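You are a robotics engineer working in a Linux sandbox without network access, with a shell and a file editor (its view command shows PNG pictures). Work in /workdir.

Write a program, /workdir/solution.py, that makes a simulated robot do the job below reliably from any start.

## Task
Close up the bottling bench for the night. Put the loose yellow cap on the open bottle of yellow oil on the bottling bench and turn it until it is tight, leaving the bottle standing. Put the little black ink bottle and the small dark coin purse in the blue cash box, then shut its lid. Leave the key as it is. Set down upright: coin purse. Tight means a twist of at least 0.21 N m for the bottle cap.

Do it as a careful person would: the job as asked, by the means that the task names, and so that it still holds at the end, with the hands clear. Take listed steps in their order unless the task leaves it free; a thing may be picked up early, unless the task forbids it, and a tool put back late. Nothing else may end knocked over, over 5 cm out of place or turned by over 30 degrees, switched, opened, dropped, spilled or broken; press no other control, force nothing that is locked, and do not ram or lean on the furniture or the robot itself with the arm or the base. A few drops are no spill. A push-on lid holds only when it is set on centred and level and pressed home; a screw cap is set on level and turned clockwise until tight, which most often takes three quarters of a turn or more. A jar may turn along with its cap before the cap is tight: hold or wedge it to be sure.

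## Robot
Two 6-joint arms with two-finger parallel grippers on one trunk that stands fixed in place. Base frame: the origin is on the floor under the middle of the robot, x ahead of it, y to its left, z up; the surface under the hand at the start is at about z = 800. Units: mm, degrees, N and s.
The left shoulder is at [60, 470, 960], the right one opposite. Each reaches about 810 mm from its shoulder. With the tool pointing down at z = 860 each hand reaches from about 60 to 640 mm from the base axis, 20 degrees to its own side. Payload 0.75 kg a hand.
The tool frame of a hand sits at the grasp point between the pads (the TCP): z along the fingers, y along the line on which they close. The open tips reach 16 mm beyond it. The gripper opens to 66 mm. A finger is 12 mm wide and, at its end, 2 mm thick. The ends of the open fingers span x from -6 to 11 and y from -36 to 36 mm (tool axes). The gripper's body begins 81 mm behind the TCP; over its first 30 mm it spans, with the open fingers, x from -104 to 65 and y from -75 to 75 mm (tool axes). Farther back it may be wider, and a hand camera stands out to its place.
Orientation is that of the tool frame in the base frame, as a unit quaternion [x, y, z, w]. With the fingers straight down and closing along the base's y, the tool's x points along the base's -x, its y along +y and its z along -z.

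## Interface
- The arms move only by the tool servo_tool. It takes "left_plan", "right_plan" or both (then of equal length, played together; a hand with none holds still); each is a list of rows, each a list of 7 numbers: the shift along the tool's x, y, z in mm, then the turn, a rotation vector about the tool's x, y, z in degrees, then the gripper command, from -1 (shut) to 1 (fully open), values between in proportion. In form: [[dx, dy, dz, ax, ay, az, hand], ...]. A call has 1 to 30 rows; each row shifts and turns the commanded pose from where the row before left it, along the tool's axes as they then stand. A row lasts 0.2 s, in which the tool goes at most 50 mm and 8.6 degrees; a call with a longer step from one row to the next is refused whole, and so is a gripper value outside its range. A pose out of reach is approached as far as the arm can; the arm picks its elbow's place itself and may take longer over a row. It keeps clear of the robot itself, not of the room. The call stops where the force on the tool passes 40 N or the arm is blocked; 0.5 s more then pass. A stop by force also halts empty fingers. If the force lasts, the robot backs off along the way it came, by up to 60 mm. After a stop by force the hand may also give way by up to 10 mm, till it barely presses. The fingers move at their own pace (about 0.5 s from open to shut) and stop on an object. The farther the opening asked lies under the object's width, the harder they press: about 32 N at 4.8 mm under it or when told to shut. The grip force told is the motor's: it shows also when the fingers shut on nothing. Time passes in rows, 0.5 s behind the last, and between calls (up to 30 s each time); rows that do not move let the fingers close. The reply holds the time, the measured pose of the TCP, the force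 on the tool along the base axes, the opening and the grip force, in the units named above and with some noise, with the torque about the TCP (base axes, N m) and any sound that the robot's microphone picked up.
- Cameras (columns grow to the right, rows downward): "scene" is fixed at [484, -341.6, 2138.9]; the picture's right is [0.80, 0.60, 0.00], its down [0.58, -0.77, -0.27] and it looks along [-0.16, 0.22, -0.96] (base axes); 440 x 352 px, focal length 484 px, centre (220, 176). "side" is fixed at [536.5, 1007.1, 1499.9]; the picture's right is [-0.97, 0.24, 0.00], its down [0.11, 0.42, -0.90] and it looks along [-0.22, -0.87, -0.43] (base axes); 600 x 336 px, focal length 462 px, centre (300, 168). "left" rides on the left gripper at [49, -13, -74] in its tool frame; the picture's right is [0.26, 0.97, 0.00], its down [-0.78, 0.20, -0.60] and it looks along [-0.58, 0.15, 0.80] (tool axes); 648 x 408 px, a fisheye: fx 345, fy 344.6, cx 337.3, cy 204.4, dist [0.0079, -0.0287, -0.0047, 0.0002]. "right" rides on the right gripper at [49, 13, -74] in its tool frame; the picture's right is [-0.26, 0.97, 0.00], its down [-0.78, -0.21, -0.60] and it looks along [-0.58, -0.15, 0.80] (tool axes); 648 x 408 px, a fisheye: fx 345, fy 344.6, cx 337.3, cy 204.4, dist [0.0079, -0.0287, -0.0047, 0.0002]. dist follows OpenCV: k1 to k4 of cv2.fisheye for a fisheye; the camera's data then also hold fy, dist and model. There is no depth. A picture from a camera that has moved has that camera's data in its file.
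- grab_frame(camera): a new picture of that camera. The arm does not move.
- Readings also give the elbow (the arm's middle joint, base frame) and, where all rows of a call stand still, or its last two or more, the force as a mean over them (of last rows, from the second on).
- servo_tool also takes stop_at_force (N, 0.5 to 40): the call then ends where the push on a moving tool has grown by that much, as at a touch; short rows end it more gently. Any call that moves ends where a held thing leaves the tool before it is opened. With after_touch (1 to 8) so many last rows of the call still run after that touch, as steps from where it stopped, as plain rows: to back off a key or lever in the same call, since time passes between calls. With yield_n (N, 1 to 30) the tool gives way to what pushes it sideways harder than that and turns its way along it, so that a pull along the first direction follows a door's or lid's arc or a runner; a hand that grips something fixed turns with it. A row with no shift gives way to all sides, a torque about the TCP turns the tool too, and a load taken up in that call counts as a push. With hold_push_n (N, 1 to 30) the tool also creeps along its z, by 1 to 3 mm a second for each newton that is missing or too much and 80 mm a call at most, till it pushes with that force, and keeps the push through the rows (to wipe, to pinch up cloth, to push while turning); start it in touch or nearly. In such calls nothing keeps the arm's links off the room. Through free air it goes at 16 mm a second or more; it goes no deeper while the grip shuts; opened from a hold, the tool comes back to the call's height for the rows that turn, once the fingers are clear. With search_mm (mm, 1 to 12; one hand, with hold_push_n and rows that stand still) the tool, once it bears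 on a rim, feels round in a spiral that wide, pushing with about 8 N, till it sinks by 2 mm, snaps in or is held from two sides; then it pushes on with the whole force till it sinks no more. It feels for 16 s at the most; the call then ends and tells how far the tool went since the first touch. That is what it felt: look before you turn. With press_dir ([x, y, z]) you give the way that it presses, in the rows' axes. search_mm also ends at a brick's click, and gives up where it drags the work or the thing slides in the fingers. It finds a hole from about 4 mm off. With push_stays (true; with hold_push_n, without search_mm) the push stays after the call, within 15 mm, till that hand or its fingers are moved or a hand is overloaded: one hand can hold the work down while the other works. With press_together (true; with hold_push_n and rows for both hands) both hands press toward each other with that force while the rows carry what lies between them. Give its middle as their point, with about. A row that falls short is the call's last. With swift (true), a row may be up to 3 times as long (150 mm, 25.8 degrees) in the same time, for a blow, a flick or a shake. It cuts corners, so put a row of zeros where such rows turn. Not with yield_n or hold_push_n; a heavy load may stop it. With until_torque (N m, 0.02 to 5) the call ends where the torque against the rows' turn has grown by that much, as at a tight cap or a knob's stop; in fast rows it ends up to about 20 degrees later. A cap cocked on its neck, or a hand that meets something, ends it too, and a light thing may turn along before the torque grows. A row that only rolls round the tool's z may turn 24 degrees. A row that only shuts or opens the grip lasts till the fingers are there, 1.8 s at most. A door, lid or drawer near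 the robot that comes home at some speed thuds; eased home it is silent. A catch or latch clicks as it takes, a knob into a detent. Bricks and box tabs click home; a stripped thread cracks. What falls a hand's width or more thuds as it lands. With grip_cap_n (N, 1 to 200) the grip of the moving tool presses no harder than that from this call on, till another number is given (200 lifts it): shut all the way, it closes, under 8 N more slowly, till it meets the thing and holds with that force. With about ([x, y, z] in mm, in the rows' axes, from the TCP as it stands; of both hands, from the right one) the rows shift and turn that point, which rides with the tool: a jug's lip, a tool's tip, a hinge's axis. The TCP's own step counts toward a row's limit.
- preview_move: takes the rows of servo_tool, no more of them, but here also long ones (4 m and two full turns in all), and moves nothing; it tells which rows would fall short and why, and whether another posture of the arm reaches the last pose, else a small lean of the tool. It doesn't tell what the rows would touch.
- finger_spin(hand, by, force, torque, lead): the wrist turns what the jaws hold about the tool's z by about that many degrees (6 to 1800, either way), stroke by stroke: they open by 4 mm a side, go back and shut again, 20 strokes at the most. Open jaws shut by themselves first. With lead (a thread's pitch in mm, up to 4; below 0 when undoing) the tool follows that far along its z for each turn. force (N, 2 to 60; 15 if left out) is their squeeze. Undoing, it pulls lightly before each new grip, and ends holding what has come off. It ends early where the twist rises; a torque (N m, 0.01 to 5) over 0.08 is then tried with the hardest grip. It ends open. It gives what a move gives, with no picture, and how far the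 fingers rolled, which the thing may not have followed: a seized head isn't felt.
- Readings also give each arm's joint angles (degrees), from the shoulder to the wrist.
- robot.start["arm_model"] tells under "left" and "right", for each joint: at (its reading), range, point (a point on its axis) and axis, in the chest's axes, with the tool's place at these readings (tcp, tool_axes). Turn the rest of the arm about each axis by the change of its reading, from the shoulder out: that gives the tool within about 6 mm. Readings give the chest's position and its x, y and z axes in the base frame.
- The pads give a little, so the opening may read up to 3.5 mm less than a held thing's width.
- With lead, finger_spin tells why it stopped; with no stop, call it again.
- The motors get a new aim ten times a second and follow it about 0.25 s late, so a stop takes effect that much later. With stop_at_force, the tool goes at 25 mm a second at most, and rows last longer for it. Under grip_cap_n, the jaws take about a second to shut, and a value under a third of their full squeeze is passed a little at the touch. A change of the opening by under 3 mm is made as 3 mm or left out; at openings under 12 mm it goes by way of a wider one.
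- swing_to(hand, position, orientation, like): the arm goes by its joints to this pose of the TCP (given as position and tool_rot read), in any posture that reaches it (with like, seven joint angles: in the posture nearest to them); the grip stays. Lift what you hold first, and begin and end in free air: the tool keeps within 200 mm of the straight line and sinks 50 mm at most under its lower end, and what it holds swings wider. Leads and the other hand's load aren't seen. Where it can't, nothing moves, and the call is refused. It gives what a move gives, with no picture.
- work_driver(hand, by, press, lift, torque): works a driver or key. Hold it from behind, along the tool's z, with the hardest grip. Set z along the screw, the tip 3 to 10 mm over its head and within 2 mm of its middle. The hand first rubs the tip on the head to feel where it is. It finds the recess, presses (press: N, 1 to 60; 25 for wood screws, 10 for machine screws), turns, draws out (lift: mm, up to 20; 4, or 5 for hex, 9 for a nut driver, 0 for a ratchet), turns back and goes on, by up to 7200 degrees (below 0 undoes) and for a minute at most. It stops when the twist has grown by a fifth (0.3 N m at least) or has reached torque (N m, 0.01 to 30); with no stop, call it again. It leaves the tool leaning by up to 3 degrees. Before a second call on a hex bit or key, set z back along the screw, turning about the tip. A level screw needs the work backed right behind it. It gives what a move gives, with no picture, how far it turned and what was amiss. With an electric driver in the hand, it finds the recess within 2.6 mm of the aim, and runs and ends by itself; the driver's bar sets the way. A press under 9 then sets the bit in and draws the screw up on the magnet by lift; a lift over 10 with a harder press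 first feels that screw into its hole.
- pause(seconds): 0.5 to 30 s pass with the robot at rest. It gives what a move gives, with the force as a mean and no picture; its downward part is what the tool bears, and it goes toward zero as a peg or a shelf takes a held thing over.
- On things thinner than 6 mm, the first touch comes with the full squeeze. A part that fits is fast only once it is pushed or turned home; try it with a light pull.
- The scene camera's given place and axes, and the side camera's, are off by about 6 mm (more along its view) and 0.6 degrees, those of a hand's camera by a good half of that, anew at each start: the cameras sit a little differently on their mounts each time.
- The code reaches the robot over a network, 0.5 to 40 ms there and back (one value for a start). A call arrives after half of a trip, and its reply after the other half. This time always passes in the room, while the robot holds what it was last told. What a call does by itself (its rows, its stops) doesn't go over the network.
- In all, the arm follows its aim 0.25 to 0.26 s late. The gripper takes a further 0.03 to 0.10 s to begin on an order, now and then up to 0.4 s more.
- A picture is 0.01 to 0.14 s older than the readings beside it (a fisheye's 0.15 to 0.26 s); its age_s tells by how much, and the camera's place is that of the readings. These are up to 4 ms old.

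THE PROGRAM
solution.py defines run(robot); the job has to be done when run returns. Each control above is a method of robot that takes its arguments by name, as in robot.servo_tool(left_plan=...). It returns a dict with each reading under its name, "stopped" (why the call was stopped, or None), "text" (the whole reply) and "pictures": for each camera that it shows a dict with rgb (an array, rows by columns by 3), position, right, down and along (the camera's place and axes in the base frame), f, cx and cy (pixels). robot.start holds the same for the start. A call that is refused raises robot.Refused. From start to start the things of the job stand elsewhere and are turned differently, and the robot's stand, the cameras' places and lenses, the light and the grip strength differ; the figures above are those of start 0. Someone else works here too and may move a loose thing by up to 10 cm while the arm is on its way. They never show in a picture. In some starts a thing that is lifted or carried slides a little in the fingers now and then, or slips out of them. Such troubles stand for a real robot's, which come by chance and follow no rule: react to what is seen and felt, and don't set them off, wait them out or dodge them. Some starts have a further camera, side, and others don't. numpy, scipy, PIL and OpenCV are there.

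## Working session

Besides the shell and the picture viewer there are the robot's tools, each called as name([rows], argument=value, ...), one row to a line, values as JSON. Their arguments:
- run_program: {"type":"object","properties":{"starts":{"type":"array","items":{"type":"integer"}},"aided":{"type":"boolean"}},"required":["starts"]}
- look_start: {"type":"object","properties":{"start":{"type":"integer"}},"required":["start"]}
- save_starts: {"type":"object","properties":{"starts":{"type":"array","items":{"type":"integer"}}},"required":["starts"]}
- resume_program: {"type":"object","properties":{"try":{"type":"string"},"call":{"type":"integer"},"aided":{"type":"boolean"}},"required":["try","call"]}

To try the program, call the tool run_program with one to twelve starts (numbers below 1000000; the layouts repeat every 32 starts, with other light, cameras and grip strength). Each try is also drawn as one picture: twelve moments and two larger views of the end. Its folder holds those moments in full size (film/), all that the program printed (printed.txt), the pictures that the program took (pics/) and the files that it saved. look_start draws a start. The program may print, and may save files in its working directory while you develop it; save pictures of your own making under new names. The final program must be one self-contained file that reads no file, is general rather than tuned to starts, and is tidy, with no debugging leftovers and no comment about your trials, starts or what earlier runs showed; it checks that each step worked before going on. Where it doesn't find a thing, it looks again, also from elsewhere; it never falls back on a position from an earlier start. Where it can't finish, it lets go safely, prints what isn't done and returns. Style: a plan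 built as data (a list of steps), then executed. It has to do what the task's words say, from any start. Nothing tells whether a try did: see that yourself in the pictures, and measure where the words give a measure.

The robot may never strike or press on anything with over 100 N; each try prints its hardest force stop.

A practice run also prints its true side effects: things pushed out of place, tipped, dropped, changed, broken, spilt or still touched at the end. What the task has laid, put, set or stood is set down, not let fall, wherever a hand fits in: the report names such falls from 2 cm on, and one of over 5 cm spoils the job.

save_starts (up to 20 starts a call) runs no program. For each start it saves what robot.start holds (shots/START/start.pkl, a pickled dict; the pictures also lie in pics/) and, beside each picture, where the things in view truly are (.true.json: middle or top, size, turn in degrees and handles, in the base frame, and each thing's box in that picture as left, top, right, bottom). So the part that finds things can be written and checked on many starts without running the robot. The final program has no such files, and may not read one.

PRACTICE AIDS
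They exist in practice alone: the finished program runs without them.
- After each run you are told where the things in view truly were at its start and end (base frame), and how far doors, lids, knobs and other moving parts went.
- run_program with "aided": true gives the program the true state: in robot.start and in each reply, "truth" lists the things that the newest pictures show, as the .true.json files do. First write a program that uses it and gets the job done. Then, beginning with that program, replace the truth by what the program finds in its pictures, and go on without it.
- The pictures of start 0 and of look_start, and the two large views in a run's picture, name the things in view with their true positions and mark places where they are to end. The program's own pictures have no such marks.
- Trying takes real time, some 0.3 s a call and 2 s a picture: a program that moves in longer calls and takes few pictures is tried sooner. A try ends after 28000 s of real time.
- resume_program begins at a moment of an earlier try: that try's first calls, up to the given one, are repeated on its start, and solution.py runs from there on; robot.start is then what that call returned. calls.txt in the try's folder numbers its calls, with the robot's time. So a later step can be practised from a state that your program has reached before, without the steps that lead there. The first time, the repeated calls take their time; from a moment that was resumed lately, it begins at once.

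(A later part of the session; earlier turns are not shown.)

run_program(starts=[37,48,61,7], aided=true)

```text
start 37: the program ran to its end; ended at 592 s after 419 calls; force stops 1, the hardest at 40 N; side effects: none; picture: runs/025_start37/film.png
truly, at the start (base frame, mm): oil bottle middle [577.0, -212.0, 912.0], turned 162.0 degrees; coin purse middle [477.0, 212.0, 832.0], turned -178.0 degrees; cash box top [433.0, 24.0, 804.0], turned -113.0 degrees; ink bottle middle [550.0, 280.0, 824.0], turned -90.0 degrees; cash box lid middle [513.0, -9.0, 945.0], turned to 76.0 degrees (shut 0.0, open 105.0); cash box key middle [350.0, 54.0, 830.0], turned to 90.0 degrees (shut 0.0, open 90.0); cash box middle [433.0, 24.0, 829.0], turned -113.0 degrees; lid middle [550.0, 280.0, 845.0], turned -90.0 degrees
truly, at the end (base frame, mm): oil bottle middle [579.0, -210.0, 912.0], turned 161.0 degrees; coin purse middle [477.0, 212.0, 832.0], turned -178.0 degrees; cash box top [433.0, 24.0, 804.0], turned -113.0 degrees; ink bottle middle [550.0, 280.0, 824.0], turned -90.0 degrees; cash box lid middle [513.0, -9.0, 945.0], turned to 76.0 degrees (shut 0.0, open 105.0)
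truly, parts that move: cash box lid turns from 0 (shut) to 105 (open) degrees: 76 at the start, 76 to 76 on the way, 76 at the end; cash box key turns from 0 (shut) to 90 (open) degrees: 90 at the start, 90 to 90 on the way, 90 at the end; kitchen scale tare button slides from 0 (shut) to 2 (open) mm: -0 at the start, -0 to -0 on the way, -0 at the end; clear key slides from 0 (shut) to 2 (open) mm: -0 at the start, -0 to -0 on the way, -0 at the end; 1 key slides from 0 (shut) to 2 (open) mm: -0 at the start, -0 to -0 on the way, -0 at the end; 0 key slides from 0 (shut) to 2 (open) mm: -0 at the start, -0 to -0 on the way, -0 at the end; 4 key slides from 0 (shut) to 2 (open) mm: -0 at the start, -0 to -0 on the way, -0 at the end; 2 key slides from 0 (shut) to 2 (open) mm: -0 at the start, -0 to -0 on the way, -0 at the end
Trying to put the bottle back: something holds the right hand back.
The bench is closed up.

start 48: the program ran to its end; ended at 375 s after 258 calls; force stops 0; side effects: none; picture: runs/025_start48/film.png
truly, at the start (base frame, mm): oil bottle middle [401.0, -274.0, 912.0], turned 49.0 degrees; coin purse middle [323.0, 93.0, 832.0], turned -83.0 degrees; cash box top [460.0, -30.0, 804.0], turned -90.0 degrees; ink bottle middle [500.0, 180.0, 824.0], turned -90.0 degrees; cash box lid middle [547.0, -30.0, 945.0], turned to 76.0 degrees (shut 0.0, open 105.0); cash box key middle [371.0, -34.0, 830.0], turned to 90.0 degrees (shut 0.0, open 90.0); lid middle [500.0, 180.0, 845.0], turned -90.0 degrees; cash box middle [461.0, -30.0, 829.0], turned -90.0 degrees; bottle cap middle [420.0, -350.0, 807.0], turned -90.0 degrees; clear key middle [592.0, 16.0, 817.0], slid to -0.0 (shut 0.0, open 2.0); plus key middle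 [592.0, -56.0, 817.0], slid to -0.0 (shut 0.0, open 2.0); 0 key middle [592.0, -8.0, 817.0], slid to -0.0 (shut 0.0, open 2.0); kitchen scale tare button middle [601.0, 112.0, 819.0], slid to -0.0 (shut 0.0, open 2.0)
truly, at the end (base frame, mm): oil bottle middle [390.0, -274.0, 912.0], turned 16.0 degrees; coin purse middle [323.0, 93.0, 832.0], turned -83.0 degrees; cash box top [460.0, -30.0, 804.0], turned -90.0 degrees; ink bottle middle [500.0, 180.0, 824.0], turned -90.0 degrees; cash box lid middle [547.0, -30.0, 945.0], turned to 76.0 degrees (shut 0.0, open 105.0); bottle cap middle [390.0, -274.0, 1020.0], turned 114.0 degrees; cash box key middle [371.0, -34.0, 830.0], turned to 90.0 degrees (shut 0.0, open 90.0); cash box middle [461.0, -30.0, 829.0], turned -90.0 degrees; index card middle [620.0, -180.0, 800.0], turned -81.0 degrees; sponge middle [630.0, -400.0, 816.0]; plus key middle [592.0, -56.0, 817.0], slid to -0.0 (shut 0.0, open 2.0); minus key middle [615.0, -56.0, 817.0], slid to -0.0 (shut 0.0, open 2.0); equals key middle [592.0, -32.0, 817.0], slid to -0.0 (shut 0.0, open 2.0); times key middle [639.0, -56.0, 817.0], slid to -0.0 (shut 0.0, open 2.0); 3 key middle [615.0, -32.0, 817.0], slid to -0.0 (shut 0.0, open 2.0); 0 key middle [592.0, -8.0, 817.0], slid to -0.0 (shut 0.0, open 2.0)
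truly, parts that move: cash box lid turns from 0 (shut) to 105 (open) degrees: 76 at the start, 76 to 76 on the way, 76 at the end; cash box key turns from 0 (shut) to 90 (open) degrees: 90 at the start, 90 to 90 on the way, 90 at the end; clear key slides from 0 (shut) to 2 (open) mm: -0 at the start, -0 to -0 on the way, -0 at the end; plus key slides from 0 (shut) to 2 (open) mm: -0 at the start, -0 to -0 on the way, -0 at the end; 0 key slides from 0 (shut) to 2 (open) mm: -0 at the start, -0 to -0 on the way, -0 at the end; kitchen scale tare button slides from 0 (shut) to 2 (open) mm: -0 at the start, -0 to -0 on the way, -0 at the end; ink pad lid turns from 0 (shut) to 150 (open) degrees: -0 at the start, -0 to -0 on the way, -0 at the end; minus key slides from 0 (shut) to 2 (open) mm: -0 at the start, -0 to -0 on the way, -0 at the end
Trying to set the cap on: something holds the right hand back.
The bench is closed up.

start 61: the program ran to its end; ended at 1661 s after 1112 calls; force stops 3, the hardest at 41 N; side effects: spoon tipped; spoon was pushed out of place; oil/cap is still touched; spoon was dropped, not set down; oil/cap was dropped, not set down; picture: runs/025_start61/film.png
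truly, at the start (base frame, mm): oil bottle middle [551.0, -181.0, 912.0], turned -29.0 degrees; coin purse middle [337.0, 252.0, 832.0], turned 141.0 degrees; cash box top [446.0, 14.0, 804.0], turned -98.0 degrees; ink bottle middle [500.0, 280.0, 824.0], turned -90.0 degrees; cash box lid middle [532.0, 1.0, 945.0], turned to 76.0 degrees (shut 0.0, open 105.0); cash box key middle [358.0, 23.0, 830.0], turned to 90.0 degrees (shut 0.0, open 90.0); cash box middle [446.0, 14.0, 829.0], turned -98.0 degrees; lid middle [500.0, 280.0, 845.0], turned -90.0 degrees; left bay door middle [409.0, -1002.0, 910.0], turned to 168.0 degrees (shut 0.0, open 172.0)
truly, at the end (base frame, mm): oil bottle middle [507.0, -263.0, 912.0], turned -37.0 degrees; coin purse middle [337.0, 252.0, 832.0], turned 141.0 degrees; cash box top [446.0, 14.0, 804.0], turned -98.0 degrees; ink bottle middle [500.0, 280.0, 824.0], turned -90.0 degrees; cash box lid middle [532.0, 1.0, 945.0], turned to 76.0 degrees (shut 0.0, open 105.0); bottle cap middle [244.0, -495.0, 1146.0], turned -124.0 degrees; bottle cap middle [640.0, 470.0, 1020.0], turned 30.0 degrees
truly, parts that move: cash box lid turns from 0 (shut) to 105 (open) degrees: 76 at the start, 76 to 76 on the way, 76 at the end; cash box key turns from 0 (shut) to 90 (open) degrees: 90 at the start, 90 to 90 on the way, 90 at the end; left bay door turns from 0 (shut) to 172 (open) degrees: 168 at the start, 168 to 168 on the way, 168 at the end; ink pad lid turns from 0 (shut) to 150 (open) degrees: -0 at the start, -0 to -0 on the way, -0 at the end; kitchen scale tare button slides from 0 (shut) to 2 (open) mm: -0 at the start, -0 to -0 on the way, -0 at the end; clear key slides from 0 (shut) to 2 (open) mm: -0 at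 the start, -0 to -0 on the way, -0 at the end; 0 key slides from 0 (shut) to 2 (open) mm: -0 at the start, -0 to -0 on the way, -0 at the end; 1 key slides from 0 (shut) to 2 (open) mm: -0 at the start, -0 to -0 on the way, -0 at the end
Trying to set the cap on: stopped in row 3 (right hand): the force on the tool passed its limit at 40 N (the readings are from after the stop); the commanded pose is now the measured one.
Trying to tighten the cap: the cap is not seen where it was set.
Trying to tighten the cap: something holds the right hand back.
Trying to tighten the cap: stopped in row 3 (right hand): the force on the tool passed its limit at 40 N (the readings are from after the stop); the commanded pose is now the measured one.
Trying to tighten the cap: stopped in row 3 (right hand): the force on the tool passed its limit at 41 N (the readings are from after the stop); the commanded pose is now the measured one.
Trying to draw the hands back: no room to put the bottle cap down.
Trying to draw the hands back: no room to put the bottle cap down.
Trying to draw the hands back: no room to put the bottle cap down.
Trying to draw the hands back: no room to put the bottle cap down.
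Trying to put the bottle back: the bottle cap is not to be seen.
Trying to put the bottle back: the bottle cap is not to be seen.
Trying to put the bottle back: the bottle cap is not to be seen.
Trying to put the bottle back: the bottle cap is not to be seen.
Trying to draw the hands back: the bottle cap is not to be seen.
Trying to draw the hands back: the bottle cap is not to be seen.
Trying to draw the hands back: the bottle cap is not to be seen.
Trying to draw the hands back: the bottle cap is not to be seen.
Not done: tighten the cap; put the bottle back.

start 7: the program ran to its end; ended at 737 s after 513 calls; force stops 17, the hardest at 40 N; side effects: none; picture: runs/025_start7/film.png
truly, at the start (base frame, mm): oil bottle middle [499.0, -218.0, 912.0], turned 98.0 degrees; coin purse middle [367.0, 262.0, 832.0], turned -45.0 degrees; cash box top [412.0, -23.0, 804.0], turned 78.0 degrees; ink bottle middle [500.0, 230.0, 824.0], turned -90.0 degrees; cash box lid middle [327.0, -5.0, 945.0], turned to 76.0 degrees (shut 0.0, open 105.0); cash box middle [412.0, -23.0, 829.0], turned 78.0 degrees; cash box key middle [500.0, -37.0, 830.0], turned to 90.0 degrees (shut 0.0, open 90.0); lid middle [500.0, 230.0, 845.0], turned -90.0 degrees; bottle cap middle [420.0, -300.0, 807.0], turned -90.0 degrees; clear key middle [592.0, 66.0, 817.0], slid to -0.0 (shut 0.0, open 2.0); 0 key middle [592.0, 42.0, 817.0], slid to -0.0 (shut 0.0, open 2.0); equals key middle [592.0, 18.0, 817.0], slid to -0.0 (shut 0.0, open 2.0)
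truly, at the end (base frame, mm): oil bottle middle [484.0, -220.0, 912.0], turned 22.0 degrees; coin purse middle [367.0, 262.0, 832.0], turned -45.0 degrees; cash box top [412.0, -23.0, 804.0], turned 78.0 degrees; ink bottle middle [500.0, 230.0, 824.0], turned -90.0 degrees; cash box lid middle [327.0, -5.0, 945.0], turned to 76.0 degrees (shut 0.0, open 105.0); bottle cap middle [484.0, -220.0, 1020.0], turned -22.0 degrees; cash box key middle [500.0, -37.0, 830.0], turned to 90.0 degrees (shut 0.0, open 90.0); index card middle [620.0, -130.0, 800.0], turned -81.0 degrees; sponge middle [630.0, -350.0, 816.0]; cash box middle [412.0, -23.0, 829.0], turned 78.0 degrees; plus key middle [592.0, -6.0, 817.0], slid to -0.0 (shut 0.0, open 2.0); minus key middle [615.0, -6.0, 817.0], slid to -0.0 (shut 0.0, open 2.0); ink pad lid middle [743.0, -230.0, 816.0], turned to -0.0 degrees (shut 0.0, open 150.0); equals key middle [592.0, 18.0, 817.0], slid to -0.0 (shut 0.0, open 2.0); times key middle [639.0, -6.0, 817.0], slid to -0.0 (shut 0.0, open 2.0); ink pad middle [745.0, -230.0, 807.0], turned -90.0 degrees
truly, parts that move: cash box lid turns from 0 (shut) to 105 (open) degrees: 76 at the start, 76 to 76 on the way, 76 at the end; cash box key turns from 0 (shut) to 90 (open) degrees: 90 at the start, 90 to 90 on the way, 90 at the end; clear key slides from 0 (shut) to 2 (open) mm: -0 at the start, -0 to -0 on the way, -0 at the end; 0 key slides from 0 (shut) to 2 (open) mm: -0 at the start, -0 to -0 on the way, -0 at the end; equals key slides from 0 (shut) to 2 (open) mm: -0 at the start, -0 to -0 on the way, -0 at the end; ink pad lid turns from 0 (shut) to 150 (open) degrees: -0 at the start, -0 to -0 on the way, -0 at the end; kitchen scale tare button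 slides from 0 (shut) to 2 (open) mm: -0 at the start, -0 to -0 on the way, -0 at the end; 1 key slides from 0 (shut) to 2 (open) mm: -0 at the start, -0 to -0 on the way, -0 at the end
Trying to set the cap on: stopped in row 9 (right hand): the force on the tool passed its limit at 40 N (the readings are from after the stop); the commanded pose is now the measured one.
The bench is closed up.
```

```bash
cd /workdir && ls && wc -l parts/* && cat parts/p6_job.py parts/p7_plan.py
```

```text
colors.py
dev.py
ed.py
fitfinger.py
fitk.py
lg.sh
lst.py
mk.sh
mkres.py
mont.py
o1.txt
o14.txt
o15.txt
o2.txt
old
parts
pics
runs
sf.py
shots
showlog.py
sl.sh
solution.py
start0
t1.py
t10.py
t11.py
t12.py
t13.py
t14.py
t15.py
t16.py
t17.py
t2.py
t20.py
t21.py
t22.py
t23.py
t24.py
t25.py
t26.py
t27.py
t28.py
t29.py
t3.py
t4.py
t5.py
t6.py
t7.py
t8.py
t9.py
tcal.py
tdims.py
tk.py
tmask.py
tshape.py
v
vis0.py
vis1.py
    56 parts/base0.py
    88 parts/dbg.py
    20 parts/exp1.py
    38 parts/exp2.py
    22 parts/exp3.py
    13 parts/exp4.py
    12 parts/exp5.py
    25 parts/exp6.py
     2 parts/exp7.py
     4 parts/exp8.py
     1 parts/exp9.py
    32 parts/expc.py
   102 parts/p0_head.py
    91 parts/p1_kin.py
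   145 parts/p2_view.py
   182 parts/p3_map.py
   356 parts/p4_outline.py
    93 parts/p4a.py
   241 parts/p5_arm.py
    39 parts/p5x.py
   516 parts/p6_job.py
    44 parts/p7_plan.py
     2 parts/res.py
  2124 total
# ---------------------------------------------------------------- the job

HOVER = 45.0            # how far over a grasp the hand begins and ends
SPARE_OPENING = 14.0    # how much wider than a thing the fingers are opened
LEAST_ROOM = 2.0        # clearance under which a grasp is not tried
FOUND = 0.34            # score from which a search counts as a find
# Where the left hand looks over the bench from, as x, y, z and yaw; the right hand's round is the mirror image.
ROUND = [(270, 430, 1150, 0), (350, 300, 1110, 40), (470, 320, 1110, 0), (420, 400, 1110, -70), (350, 300, 1110, -70),
         (330, 220, 1130, -10), (260, 160, 1130, 15), (255, 290, 1140, -35)]
PARK = (250, 500, 1160, 0)

# Where a thing may be put: a function from values to its pose and their bounds; then functions from that pose
# to further rooms and a cost, and to the poses by which the thing gets there; and the kind of thing it may touch.
Target = namedtuple("Target", "pose bounds rate way touches",
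                    defaults=(lambda pose: ([], 0.0), lambda pose: [pose.shifted(UP * HOVER), pose], None))


class NoRoom(Failed):
    """No pose of the hand was found that is in reach and clear of things."""


def optimise(rate, bounds, failure):
    """The values within bounds for which rate, which gives a list of rooms and a cost, is best."""
    def penalty(values):
        rooms, cost = rate(values)
        return (np.maximum(MARGIN - np.array(rooms), 0) ** 2).sum() / 15 + cost

    found = []
    for seed, enough in enumerate((12, 8, LEAST_ROOM)):
        found.append(differential_evolution(penalty, bounds, strategy="rand1bin", maxiter=12 * len(bounds), popsize=8, tol=0,
                                            atol=0.1, mutation=(0.3, 0.8), seed=seed, polish=False).x)
        values = min(found, key=penalty)
        if min(rate(values)[0]) >= enough:
            return values
    raise NoRoom(failure)


class Things(dict):
    """The things whose places are known, by kind."""

    def __missing__(self, kind):
        raise Failed(f"the {kind.name} is not to be seen")


class Job:
    """The robot, what it knows of the bench, and the steps of the job."""

    def __init__(self, robot):
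        self.robot, self.arms = robot, [Arm(robot, "right"), Arm(robot, "left")]
        self.map, self.things, self.bottle_home, self.in_doubt = None, Things(), None, False

    # ---- looking

    def holder(self, kind):
        return next((arm for arm in self.arms if type(arm.held) is kind), None)

    def arm_for(self, kind):
        return self.holder(kind) or min(self.arms, key=lambda arm: norm(self.things[kind].middle() - arm.chain.shoulder))

    def others(self, *kinds):
        return [thing for kind, thing in self.things.items() if kind not in kinds and not self.holder(kind)]

    def solids(self, *without):
        platform = block([-300, -900, 0], [195, 900, BENCH_Z + 45])
        return [platform] + [solid for thing in self.others(*without) for solid in thing.solids()]

    def visit(self, arm, x, y, z, yaw):
        side = np.sign(arm.chain.shoulder[1])
        arm.move_to(hand_pose(np.array([x, side * y, z]), side * yaw), self.solids())

    def park(self, but=None):
        for arm in self.arms:
            if arm is not but and norm(abs(arm.tool().place) - PARK[:3]) > 40:
                self.visit(arm, *PARK)

    def scene(self):
        self.park()
        view = View(self.robot.grab_frame(camera="scene")["pictures"]["scene"])
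        if self.map:
            view.place, view.axes = self.map.scene.place, self.map.scene.axes
        return view

    def round(self, arm):
        """Pictures from a round over the bench, whose stops differ a little each time."""
        views = []
        arm.grip(0 if arm.held else WIDE_OPEN)
        for stop in ROUND:
            self.visit(arm, *(stop + arm.random.uniform([-15, -5, 0, -15], [5, 15, 10, 15])))
            views.append(arm.look().without(arm.load().parts() if arm.held else []))
        self.park()
        return views

    def find(self, views, kind):
        """Look for a thing where it was, then over the whole bench, standing or fallen; forget it if it is nowhere."""
        known, box = self.things.get(kind), self.things.get(CashBox)
        if known and known is not box and box and box.holds(known) and box.state < 45:
            return
        guesses = [self.things.pop(kind)] if known else []
        if known and kind is CashBox:
            guesses += [known.at(state=0), known.at(state=known.WIDE_OPEN)]
        if kind is Cap and Bottle in self.things:
            guesses.append(self.things[Bottle].seated_cap())
        thing, score = max([(None, 0)] + [refine(views, guess, self.others(), 8) for guess in guesses], key=lambda fit: fit[1] or 0)
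        for fall in ([0, 0, 0], *kind.falls):
            if (score or 0) < FOUND:
                thing, score = search(views, kind(Pose(np.zeros(3), rot(fall))).rested(), self.others(), np.array([450, 0]), 650)
        if score >= FOUND:
            self.things[kind] = thing.rested(BENCH_Z + box.FLOOR) if CashBox in self.things and box.holds(thing) else thing

    def look_around(self):
        """Find all things anew, and calibrate the arms on the way if that is still to do."""
        views = [self.scene()]
        bench = self.map or BenchMap(views[0], [arm.chain for arm in self.arms])
        for arm in self.arms:
            views += self.round(arm)
            if not self.map and not bench.calibrate(views[-len(ROUND):]):
                for each in self.arms:
                    each.chain.error[:] = 0
                raise Failed(f"the {arm.side} hand's pictures of the bench do not agree")
        self.map = bench
        for kind in (CashBox, Bottle, Cap, CappedBottle, Purse, Ink):
            if not self.holder(kind):
                self.find(views, kind)

    def confirm(self, kind, *views):
        """A thing's place as pictures show it, which has to be close to where it was."""
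        known = self.things[kind]
        thing, score = refine(views, known, self.others(kind), 8)
        if not score or score < 0.1 or norm(thing.pose.place - known.pose.place) > 12:
            raise Failed(f"the {kind.name} is not seen where it should be")
        return thing

    def look_closely(self, arm, kind, learn=False):
        """A thing's place as the hand right over it sees it; the clear bottle shows too poorly from there."""
        if kind is Bottle:
            return self.things[kind]
        view = arm.look()
        if learn:
            self.map.learn(view)
        return self.confirm(kind, view)

    def measure_load(self, arm):
        """See how the held thing sits in the fingers; a large slide has to fit clearly better than a small one."""
        view, tool, spread = arm.look(), arm.tool(), [4, 0.7, 4, 0.5, arm.held.pivoting, 0.5, 0]
        near, far = (fit_outline([view], arm.load(), spread, reaches, tool.axes) for reaches in ((2, 1.5, 1), (8, 5, 3, 1.5, 1)))
        thing, support = far if far[1] > near[1] + 0.12 else near
        if support > 0.45:
            arm.held = thing.at(tool.inverse() @ thing.pose)

    # ---- places and grasps

    def in_box(self, kind, reserved=None):
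        """The cash box's floor as a target, less some balls that are to stay free."""
        box = self.things[CashBox]

        def rate(pose):
            return [] if reserved is None else [(distances(reserved[0], kind(pose).solids()) - reserved[1]).min()], 0.0

        return Target(lambda x, y, yaw: box.pose @ standing(x, y, box.FLOOR, yaw), [(-105, 105), (-65, 50), (-200, 200)], rate)

    def on_neck(self):
        """The bottle's mouth as a target for the cap.

        The cap fits more closely than the arm can aim. So it comes down tilted, with its low edge beside the neck,
        is drawn against the neck, which centres the two, and only then is levelled.
        """
        mouth = self.things[Bottle].pose.outward(UP * Bottle.HEIGHT)
        out = towards(self.arm_for(Cap).heading(mouth))

        def way(level):
            tilted = level.turned(20 * np.cross(out, UP), mouth)
            return [tilted.shifted(by * out + up * UP) for by, up in ((-4, HOVER), (-4, 14), (-4, 1.5), (2.5, 1.5))] + [
                level.shifted(2 * out - 3 * UP)]

        return Target(lambda yaw: standing(*mouth, yaw), [(-200, 200)], way=way, touches=Bottle)

    def on_bench(self, kind, near, more_rooms=lambda pose: []):
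        """Bare wood near a point as a target."""
        place, axes = self.things[kind].pose
        bare = self.map.bare_wood(place)

        def rate(pose):
            return [bare(pose.place) - 20, *more_rooms(pose)], 0.1 * norm((pose.place - near)[:2]) + norm(pose.axes - axes)[0]

        return Target(lambda x, y, yaw: standing(x, y, yaw=yaw), [(250, 650), (-600, 600), (-200, 200)], rate)

    def aside(self, kind):
        """Free bench in easy reach as a target."""
        return self.on_bench(kind, self.arm_for(kind).chain.shoulder * [1, 0.85, 1] + [340, 0, 0])

    @staticmethod
    def rate_placing(arm, held, target, values, solids):
        goal = target.pose(*values)
        (rooms, cost), (first, *_, last) = target.rate(goal), target.way(goal)
        return rooms + [arm.room(pose @ held.pose.inverse(), solids, held, held.width + SPARE_OPENING)
                        for pose in (first, last)], cost

    def plan_placing(self, arm, target):
        """The best pose for the held thing within a target."""
        solids = np.array(self.solids(target.touches))
        return target.pose(*optimise(lambda values: self.rate_placing(arm, arm.held, target, values, solids),
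                                     target.bounds, f"no room to put the {arm.held.name} down"))

    def plan_grasp(self, kind, target):
        """A tool pose in a thing's frame that leaves room both where it is and within a target, and its pose there."""
        arm, thing = self.arm_for(kind), self.things[kind]
        solids, around_target = np.array(self.solids(kind)), np.array(self.solids(kind, target.touches))
        heading, lies = arm.heading(thing.middle()), thing.lies()

        def tool(turn, lean, along, height):
            yaw = bearing(thing.pose.axes[:, 2 * lies]) + 180 * (turn > 0) if thing.period or lies else heading + turn
            return hand_pose(thing.pose.outward([along, 0, height]), yaw, lean, PINCH)

        def rate(values):
            pose = tool(*values[:4])
            rooms, cost = self.rate_placing(arm, thing.at(pose.inverse() @ thing.pose), target, values[4:], around_target)
            rooms += [arm.room(pose.shifted(UP * lift), solids, None, thing.width + SPARE_OPENING) for lift in (0, HOVER)]
            return rooms, cost + abs(values[1:4]) @ [0.1, 0.3, 0.1]

        bounds = [(-170, 170), (-45, 55), (-thing.grip_span, thing.grip_span), thing.grip_heights] + target.bounds
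        values = optimise(rate, bounds, f"no room to take the {thing.name}")
        return thing.pose.inverse() @ tool(*values[:4]), target.pose(*values[4:])

    # ---- handling

    def pick(self, kind, target, lift=HOVER):
        """Take a thing in a way that suits a target, looking twice on the way down; gives the arm that holds it."""
        arm = self.arm_for(kind)
        if type(arm.held) is kind:
            return arm
        if arm.held:
            self.empty_hands()
        grasp = self.plan_grasp(kind, target)[0]
        self.park(but=arm)
        arm.grip(kind.width + SPARE_OPENING)
        arm.move_to((self.things[kind].pose @ grasp).shifted(UP * HOVER), self.solids())
        pose = self.look_closely(arm, kind, learn=True).pose @ grasp
        arm.settle(pose.shifted(UP * HOVER), 4)
        arm.glide(pose.shifted(UP * 6))
        arm.glide(pose, 3.5)
        thing = self.look_closely(arm, kind)
        arm.settle(thing.pose @ grasp, 1.2)
        arm.grip(0)
        width = arm.reading("grip_width")
        if abs(width + 1.5 - thing.width) > 6:
            raise Failed(f"the fingers shut to {width:.0f} mm, so not on the {thing.name}")
        held = thing.at(arm.tool().inverse() @ thing.pose)
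        arm.held = held.at(held.pose.shifted([0, -held.pose.outward(grasp.outward(PINCH))[1], 0]))
        arm.glide(arm.tool().shifted(UP * lift))
        return arm

    def carry(self, arm, target):
        """Bring the held thing over its best place within a target; gives its pose there."""
        self.measure_load(arm)
        goal = self.plan_placing(arm, target)
        arm.move_to(target.way(goal)[0] @ arm.held.pose.inverse(), self.solids())
        self.measure_load(arm)
        return goal

    def let_go(self, arm):
        thing, arm.held = arm.load(), None
        self.things[type(thing)] = thing
        above = arm.tool().shifted(UP * HOVER)
        arm.grip(thing.width + SPARE_OPENING)
        arm.glide(above, 5)

    def set_down(self, arm, goal):
        """Lower the held thing till it stands, let go, and see that it is there."""
        kind, pose = type(arm.held), goal @ arm.held.pose.inverse()
        arm.glide(pose.shifted(UP * 12))
        height = arm.lower(pose, 10)
        if height > 10:
            raise Failed(f"the {kind.name} was held up {height:.0f} mm over its place")
        self.let_go(arm)
        self.things[kind] = self.things[kind].at(goal)
        self.things[kind] = self.look_closely(arm, kind)

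    def move(self, kind, target):
        arm = self.pick(kind, target)
        self.set_down(arm, self.carry(arm, target))

    def shift_bottle(self, target):
        """Take the bottle by its top, and bring it straight to a target, close over the bench."""
        arm = self.pick(Bottle, target, 14)
        self.set_down(arm, self.plan_placing(arm, target))
        self.things[Bottle] = self.confirm(Bottle, *self.round(arm))

    def swing_lid(self, angle):
        """Take the lid's rim between the open fingers and ease it to an angle, so that it never falls freely."""
        box = self.things[CashBox]
        angles, low = np.linspace(box.state, max(angle, 11), 4), min(box.state, angle)
        solids = [np.array(self.solids(CashBox) + box.at(state=now + 3).solids()) for now in angles]

        def fork(now, flip, along, *turns):
            """The tool in the lid's frame, with the rim on its lower finger's pad, 20 mm behind the tip."""
            inward, dip = (np.interp(now, [low, max(box.state, angle)], pair) for pair in (turns[:2], turns[2:]))
            side = 1 if flip > 0 else -1
            rim = np.array([np.clip(along, -125, 125), max(abs(along) - 125, 0) - 171, 0])
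            axes = hand_pose(rim, inward, 90 - dip).axes @ rot(UP * 90 * side)
            return Pose(rim - axes @ [2, -side * WIDE_OPEN / 2, -4], axes)

        def tool(now, values):
            return box.pose @ box.at(state=now).hinge() @ fork(now, *values)

        def rate(values):
            arm, rooms = self.arms[int(values[0])], []
            for now, each in zip(angles, solids):
                rooms.append(arm.room(tool(now, values[1:]), each, None, WIDE_OPEN) + 8)
                tips = fork(now, *values[1:]).outward(lattice([2], [-33, 33], [16]))
                rooms += [2 * min(125 - abs(x), 171 + y) - 8 for x, y, z in tips if now > 55 or z < tips[:, 2].mean()]
            rooms.append(90 - abs(np.diff([arm.reach(tool(now, values[1:]))[0] for now in angles], axis=0)).max())
            for end in (0, -1):
                pose = tool(angles[end], values[1:])
                rooms.append(arm.room(pose.shifted(-55 * pose.axes[:, 2]), solids[end], None, WIDE_OPEN))
            return rooms, 0.0

        choice, *values = optimise(rate, [(0, 1.99), (-1, 1), (-175, 175), (-20, 200), (-20, 200), (-20, 45), (-35, 35)],
                                   "no room to take the lid")
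        arm, first = self.arms[int(choice)], tool(box.state - 4, values)
        self.park(but=arm)
        arm.grip(WIDE_OPEN)
        arm.move_to(first.shifted(-55 * first.axes[:, 2]), self.solids())
        arm.glide(first)
        for now in np.linspace(box.state - 4, angle, int(abs(box.state - angle) / 2.5) + 2)[1:]:
            if norm(arm.nudge(tool(now, values))) > 16:
                raise Failed(f"the lid does not go past {now:.0f} degrees")
        return arm, tool(angle, values)

    def check_lid(self, angle):
        """Look at the lid from both sides and from above."""
        self.things[CashBox], views = self.things[CashBox].at(state=angle), []
        for arm in self.arms:
            self.park(but=arm)
            self.visit(arm, 400, 330, 1100, -90)
            views.append(arm.look())
            self.map.learn(views[-1])
        self.things[CashBox] = box = self.confirm(CashBox, self.scene(), *views)
        if abs(box.state - angle) > 5:
            raise Failed(f"the lid stands at {box.state:.0f} degrees")

    def sight_neck(self, arm):
        """Look straight down into the bottle's mouth, and correct its place by that."""
        bottle, solids = self.things[Bottle], self.solids()
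        mouth, eye = bottle.pose.outward(UP * (Bottle.HEIGHT - 4)), self.map.eye(arm.chain)
        yaw, = optimise(lambda values: ([arm.room(hand_pose(mouth + UP * 145, values[0], -12, eye), solids, arm.held) - 5],
                                        0.01 * abs(wrap(values[0] - bearing(-arm.tool().axes[:, 0])))),
                        [(-200, 200)], "no room to look into the bottle")
        pose = hand_pose(mouth + UP * 145, yaw, -12, eye)
        arm.move_to(pose, solids)
        arm.settle(pose, 2)
        found, score = find_neck(arm.look().without(arm.load().parts()), mouth)
        if score < 2:
            raise Failed("the bottle's mouth is not seen where it should be")
        self.things[Bottle] = bottle.at(bottle.pose.shifted(found - mouth))

    def grip_cap(self, arm, turn):
        """Take the cap on the bottle from straight above, with the wrist turned so far from its middle."""
        def pose():
            cap = self.things[Cap]
            return hand_pose(cap.pose.outward(UP * 18), arm.heading(cap.pose.place) + turn)

        arm.grip(Cap.width + SPARE_OPENING)
        arm.move_to(pose().shifted(UP * 32), self.solids(Bottle))
        for height in (14, 0):
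            cap, support = fit_outline([arm.look()], self.things[Cap], [6, 6, 4, 0, 0, 0, 0], (8, 4, 2, 1))
            if support < 0.6:
                raise Failed("the cap is not seen where it was set")
            self.things[Cap] = cap
            arm.glide(pose().shifted(UP * height), 4)
        arm.settle(pose(), 0.8)
        arm.grip(0)
        if abs(arm.reading("grip_width") + 1.5 - Cap.width) > 4:
            raise Failed("the fingers did not shut on the cap")

    def twist(self, arm, force, stroke):
        """Turn the gripped cap clockwise, pressing the bottle to the bench so that it does not turn along.

        Gives the torques that were read since the cap began to resist.
        """
        unloaded, torques = arm.aim, []
        for share in (0.3, 0.6, 0.9):
            arm.ease_to(arm.aim + arm.push(share * 16, 0.6))
        while arm.aim[5] - unloaded[5] < stroke and arm.tool().place[2] > BENCH_Z + Bottle.HEIGHT + 3:
            step = arm.push(force if torques else 16, 0.4 if torques else 0.25) + np.eye(6)[5] * (3 if torques else 10)
            arm.follow([arm.aim + step / 2, arm.aim + step])
            torque = arm.reading("ft_torque")[2]
            torques = torques + [torque] if torque > 0.14 else []
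            if len(torques) >= 12 or (len(torques) >= 4 and np.mean(torques[-4:]) > 0.33):
                break
        arm.ease_to(np.r_[unloaded[:5], arm.joints()[5]])
        return torques

    def recover(self):
        """After a mishap: free the hands, raise them and see how things stand."""
        for arm in self.arms:
            with contextlib.suppress(Failed):
                arm.sweep(arm.joints())
                if type(arm.held) is Bottle:
                    self.set_down(arm, arm.load().rested().pose)
            with contextlib.suppress(Failed):
                tool = arm.tool()
                if tool.place[2] < BENCH_Z + 270:
                    arm.grip(0 if arm.held else max(arm.opening, arm.reading("grip_width") + SPARE_OPENING * (arm.opening == 0)))
                    arm.move_to(tool.shifted(0.1 * (arm.chain.shoulder - tool.place) + UP * 0.9 * (BENCH_Z + 300 - tool.place[2])),
                                self.solids())
        self.look_around()

    def empty_hands(self):
        for arm in self.arms:
            if arm.held:
                self.move(type(arm.held), self.aside(type(arm.held)))
        self.park()

    # ---- the steps

    def survey(self):
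        if not self.map:
            self.look_around()
        for kind in (CashBox, Bottle, Cap, Purse, Ink):
            self.arm_for(kind)

    def fetch_bottle(self):
        """Bring the bottle nearer if the hand cannot stand upright over it."""
        arm, bottle = self.arm_for(Bottle), self.things[Bottle]

        def rooms(pose):
            over = hand_pose(pose.outward(UP * (Bottle.HEIGHT + 50)), arm.heading(pose.place))
            way = np.vstack(np.linspace(bottle.pose.place, pose.place, 6)[2:] + lattice([0], [0], [10, 90, 170])[:, None])
            return [arm.reach(over)[1], distances(way, self.solids(Bottle)).min() - 30,
                    (norm(pose.place - self.things[Cap].pose.place) - 55) / 2]

        if rooms(bottle.pose)[0] < 10:
            self.bottle_home = self.bottle_home or bottle.pose
            self.shift_bottle(self.on_bench(Bottle, bottle.pose.place, rooms))

    def seat_cap(self):
        """Lower the cap till it sinks over the bottle's neck."""
        if not self.holder(Cap) and self.things[Bottle].holds(self.things[Cap]):
            return
        arm = self.pick(Cap, self.on_neck())
        self.sight_neck(arm)
        target = self.on_neck()
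        goal = self.carry(arm, target)
        for _ in range(4):
            for pose in target.way(goal)[1:]:
                arm.glide(pose @ arm.held.pose.inverse(), 4)
                arm.settle(pose @ arm.held.pose.inverse(), 1.5)
            if arm.lower(goal @ arm.held.pose.inverse(), 18) < -13:
                raise Failed("the cap does not come to rest on the bottle")
            self.measure_load(arm)
            cap = arm.load().pose
            if cap.place[2] < goal.place[2] - 4 and tilt(cap.axes) < 9:
                self.let_go(arm)
                return
            arm.glide(arm.tool().shifted(UP * 14))
        raise Failed("the cap stays on the rim of the bottle's mouth")

    def tighten_cap(self):
        arm = self.arm_for(Bottle)
        self.things[Cap] = Cap(standing(*self.things[Cap].pose.place))
        for _ in range(5):
            self.grip_cap(arm, 140)
            torques = self.twist(arm, 27, 280)
            above = arm.tool().shifted(UP * 32)
            arm.grip(Cap.width + SPARE_OPENING)
            arm.glide(above, 5)
            if len(torques) >= 4 and np.mean(torques[-4:]) > 0.27:
                return
        raise Failed("the cap does not get tight")

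    def return_bottle(self):
        if self.bottle_home and norm(self.things[Bottle].pose.place - self.bottle_home.place) > 30:
            self.things.pop(Cap, None)
            self.shift_bottle(Target(lambda yaw: standing(*self.bottle_home.place, yaw), [(-10, 25)]))

    def open_lid(self):
        """Lay the lid right back if it stands between the stowing arm and the box."""
        box = self.things[CashBox]
        opened = box.at(state=box.WIDE_OPEN).solids()

        def gap(kind):
            return distances(self.things[kind].pose.place + lattice([0], [0], [60, 140, 220]), opened).min()

        if box.state < 90 and box.pose.inward(self.arm_for(Ink).chain.shoulder)[1] > 0 and gap(Bottle) > 55:
            for kind in (Ink, Purse):
                if gap(kind) < 40:
                    self.move(kind, self.aside(kind))
            arm, pose = self.swing_lid(box.WIDE_OPEN - 4)
            arm.glide(pose.shifted(-55 * pose.axes[:, 2]))
            self.check_lid(box.WIDE_OPEN)

    def stow(self, kind, following=None):
        """Stand a thing in the box, leaving the hand room for the one that follows."""
        if not self.holder(kind) and self.things[CashBox].holds(self.things[kind]):
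            return
        reserved = None
        with contextlib.suppress(Failed):
            if following:
                grasp, goal = self.plan_grasp(following, self.in_box(following))
                arm = self.arm_for(following)
                reserved = arm.balls(arm.reach(goal @ grasp)[0], following(grasp.inverse()), following.width + SPARE_OPENING)
        try:
            self.move(kind, self.in_box(kind, reserved))
        except NoRoom:
            self.move(kind, self.aside(kind))
            self.move(kind, self.in_box(kind))

    def shut_lid(self):
        if self.things[CashBox].state > 15:
            arm, pose = self.swing_lid(8)
            tip = pose.outward(lattice([2], [-37, 37], [16]))[:, 2].min()
            pose = pose.shifted(UP * (BENCH_Z + 58 - tip))
            arm.glide(pose, 3)
            arm.glide(pose.shifted(-36 * towards(bearing(pose.axes[:, 2]))), 3)
            arm.glide(arm.tool().shifted(UP * HOVER))
        self.check_lid(0)
# ---------------------------------------------------------------- the plan

# A step needs the results of some earlier ones; those do nothing while their result still holds.
Step = namedtuple("Step", "name action arguments needs", defaults=((), ()))
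SURVEY = Step("find the things", Job.survey)
FETCH = Step("bring the bottle in reach", Job.fetch_bottle)
SEAT = Step("set the cap on", Job.seat_cap, needs=[FETCH])
TIGHTEN = Step("tighten the cap", Job.tighten_cap, needs=[SEAT])
RETURN = Step("put the bottle back", Job.return_bottle)
CLEAR = Step("clear the way into the box", Job.open_lid)
INK = Step("stow the ink", Job.stow, (Ink, Purse))
PURSE = Step("stow the purse", Job.stow, (Purse,))
SHUT = Step("shut the lid", Job.shut_lid, needs=[INK, PURSE])
LEAVE = Step("draw the hands back", Job.empty_hands)
PLAN = [SURVEY, FETCH, SEAT, TIGHTEN, RETURN, CLEAR, INK, PURSE, SHUT, LEAVE]
ATTEMPTS = 4


def carry_out(job, step):
    """Try a step, and after each mishap look around and try again; tells whether it worked."""
    for _ in range(ATTEMPTS):
        try:
            if job.in_doubt:
                job.recover()
                for earlier in step.needs:
                    earlier.action(job, *earlier.arguments)
            job.in_doubt = False
            step.action(job, *step.arguments)
            return True
        except Failed as mishap:
            job.in_doubt = True
            print(f"Trying to {step.name}: {mishap}.")
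    return False


def run(robot):
    job, undone = Job(robot), []
    for step in PLAN:
        if any(earlier in undone for earlier in step.needs) or not carry_out(job, step):
            undone.append(step)
            carry_out(job, LEAVE)
    print("Not done: " + "; ".join(step.name for step in undone) + "." if undone else "The bench is closed up.")
```

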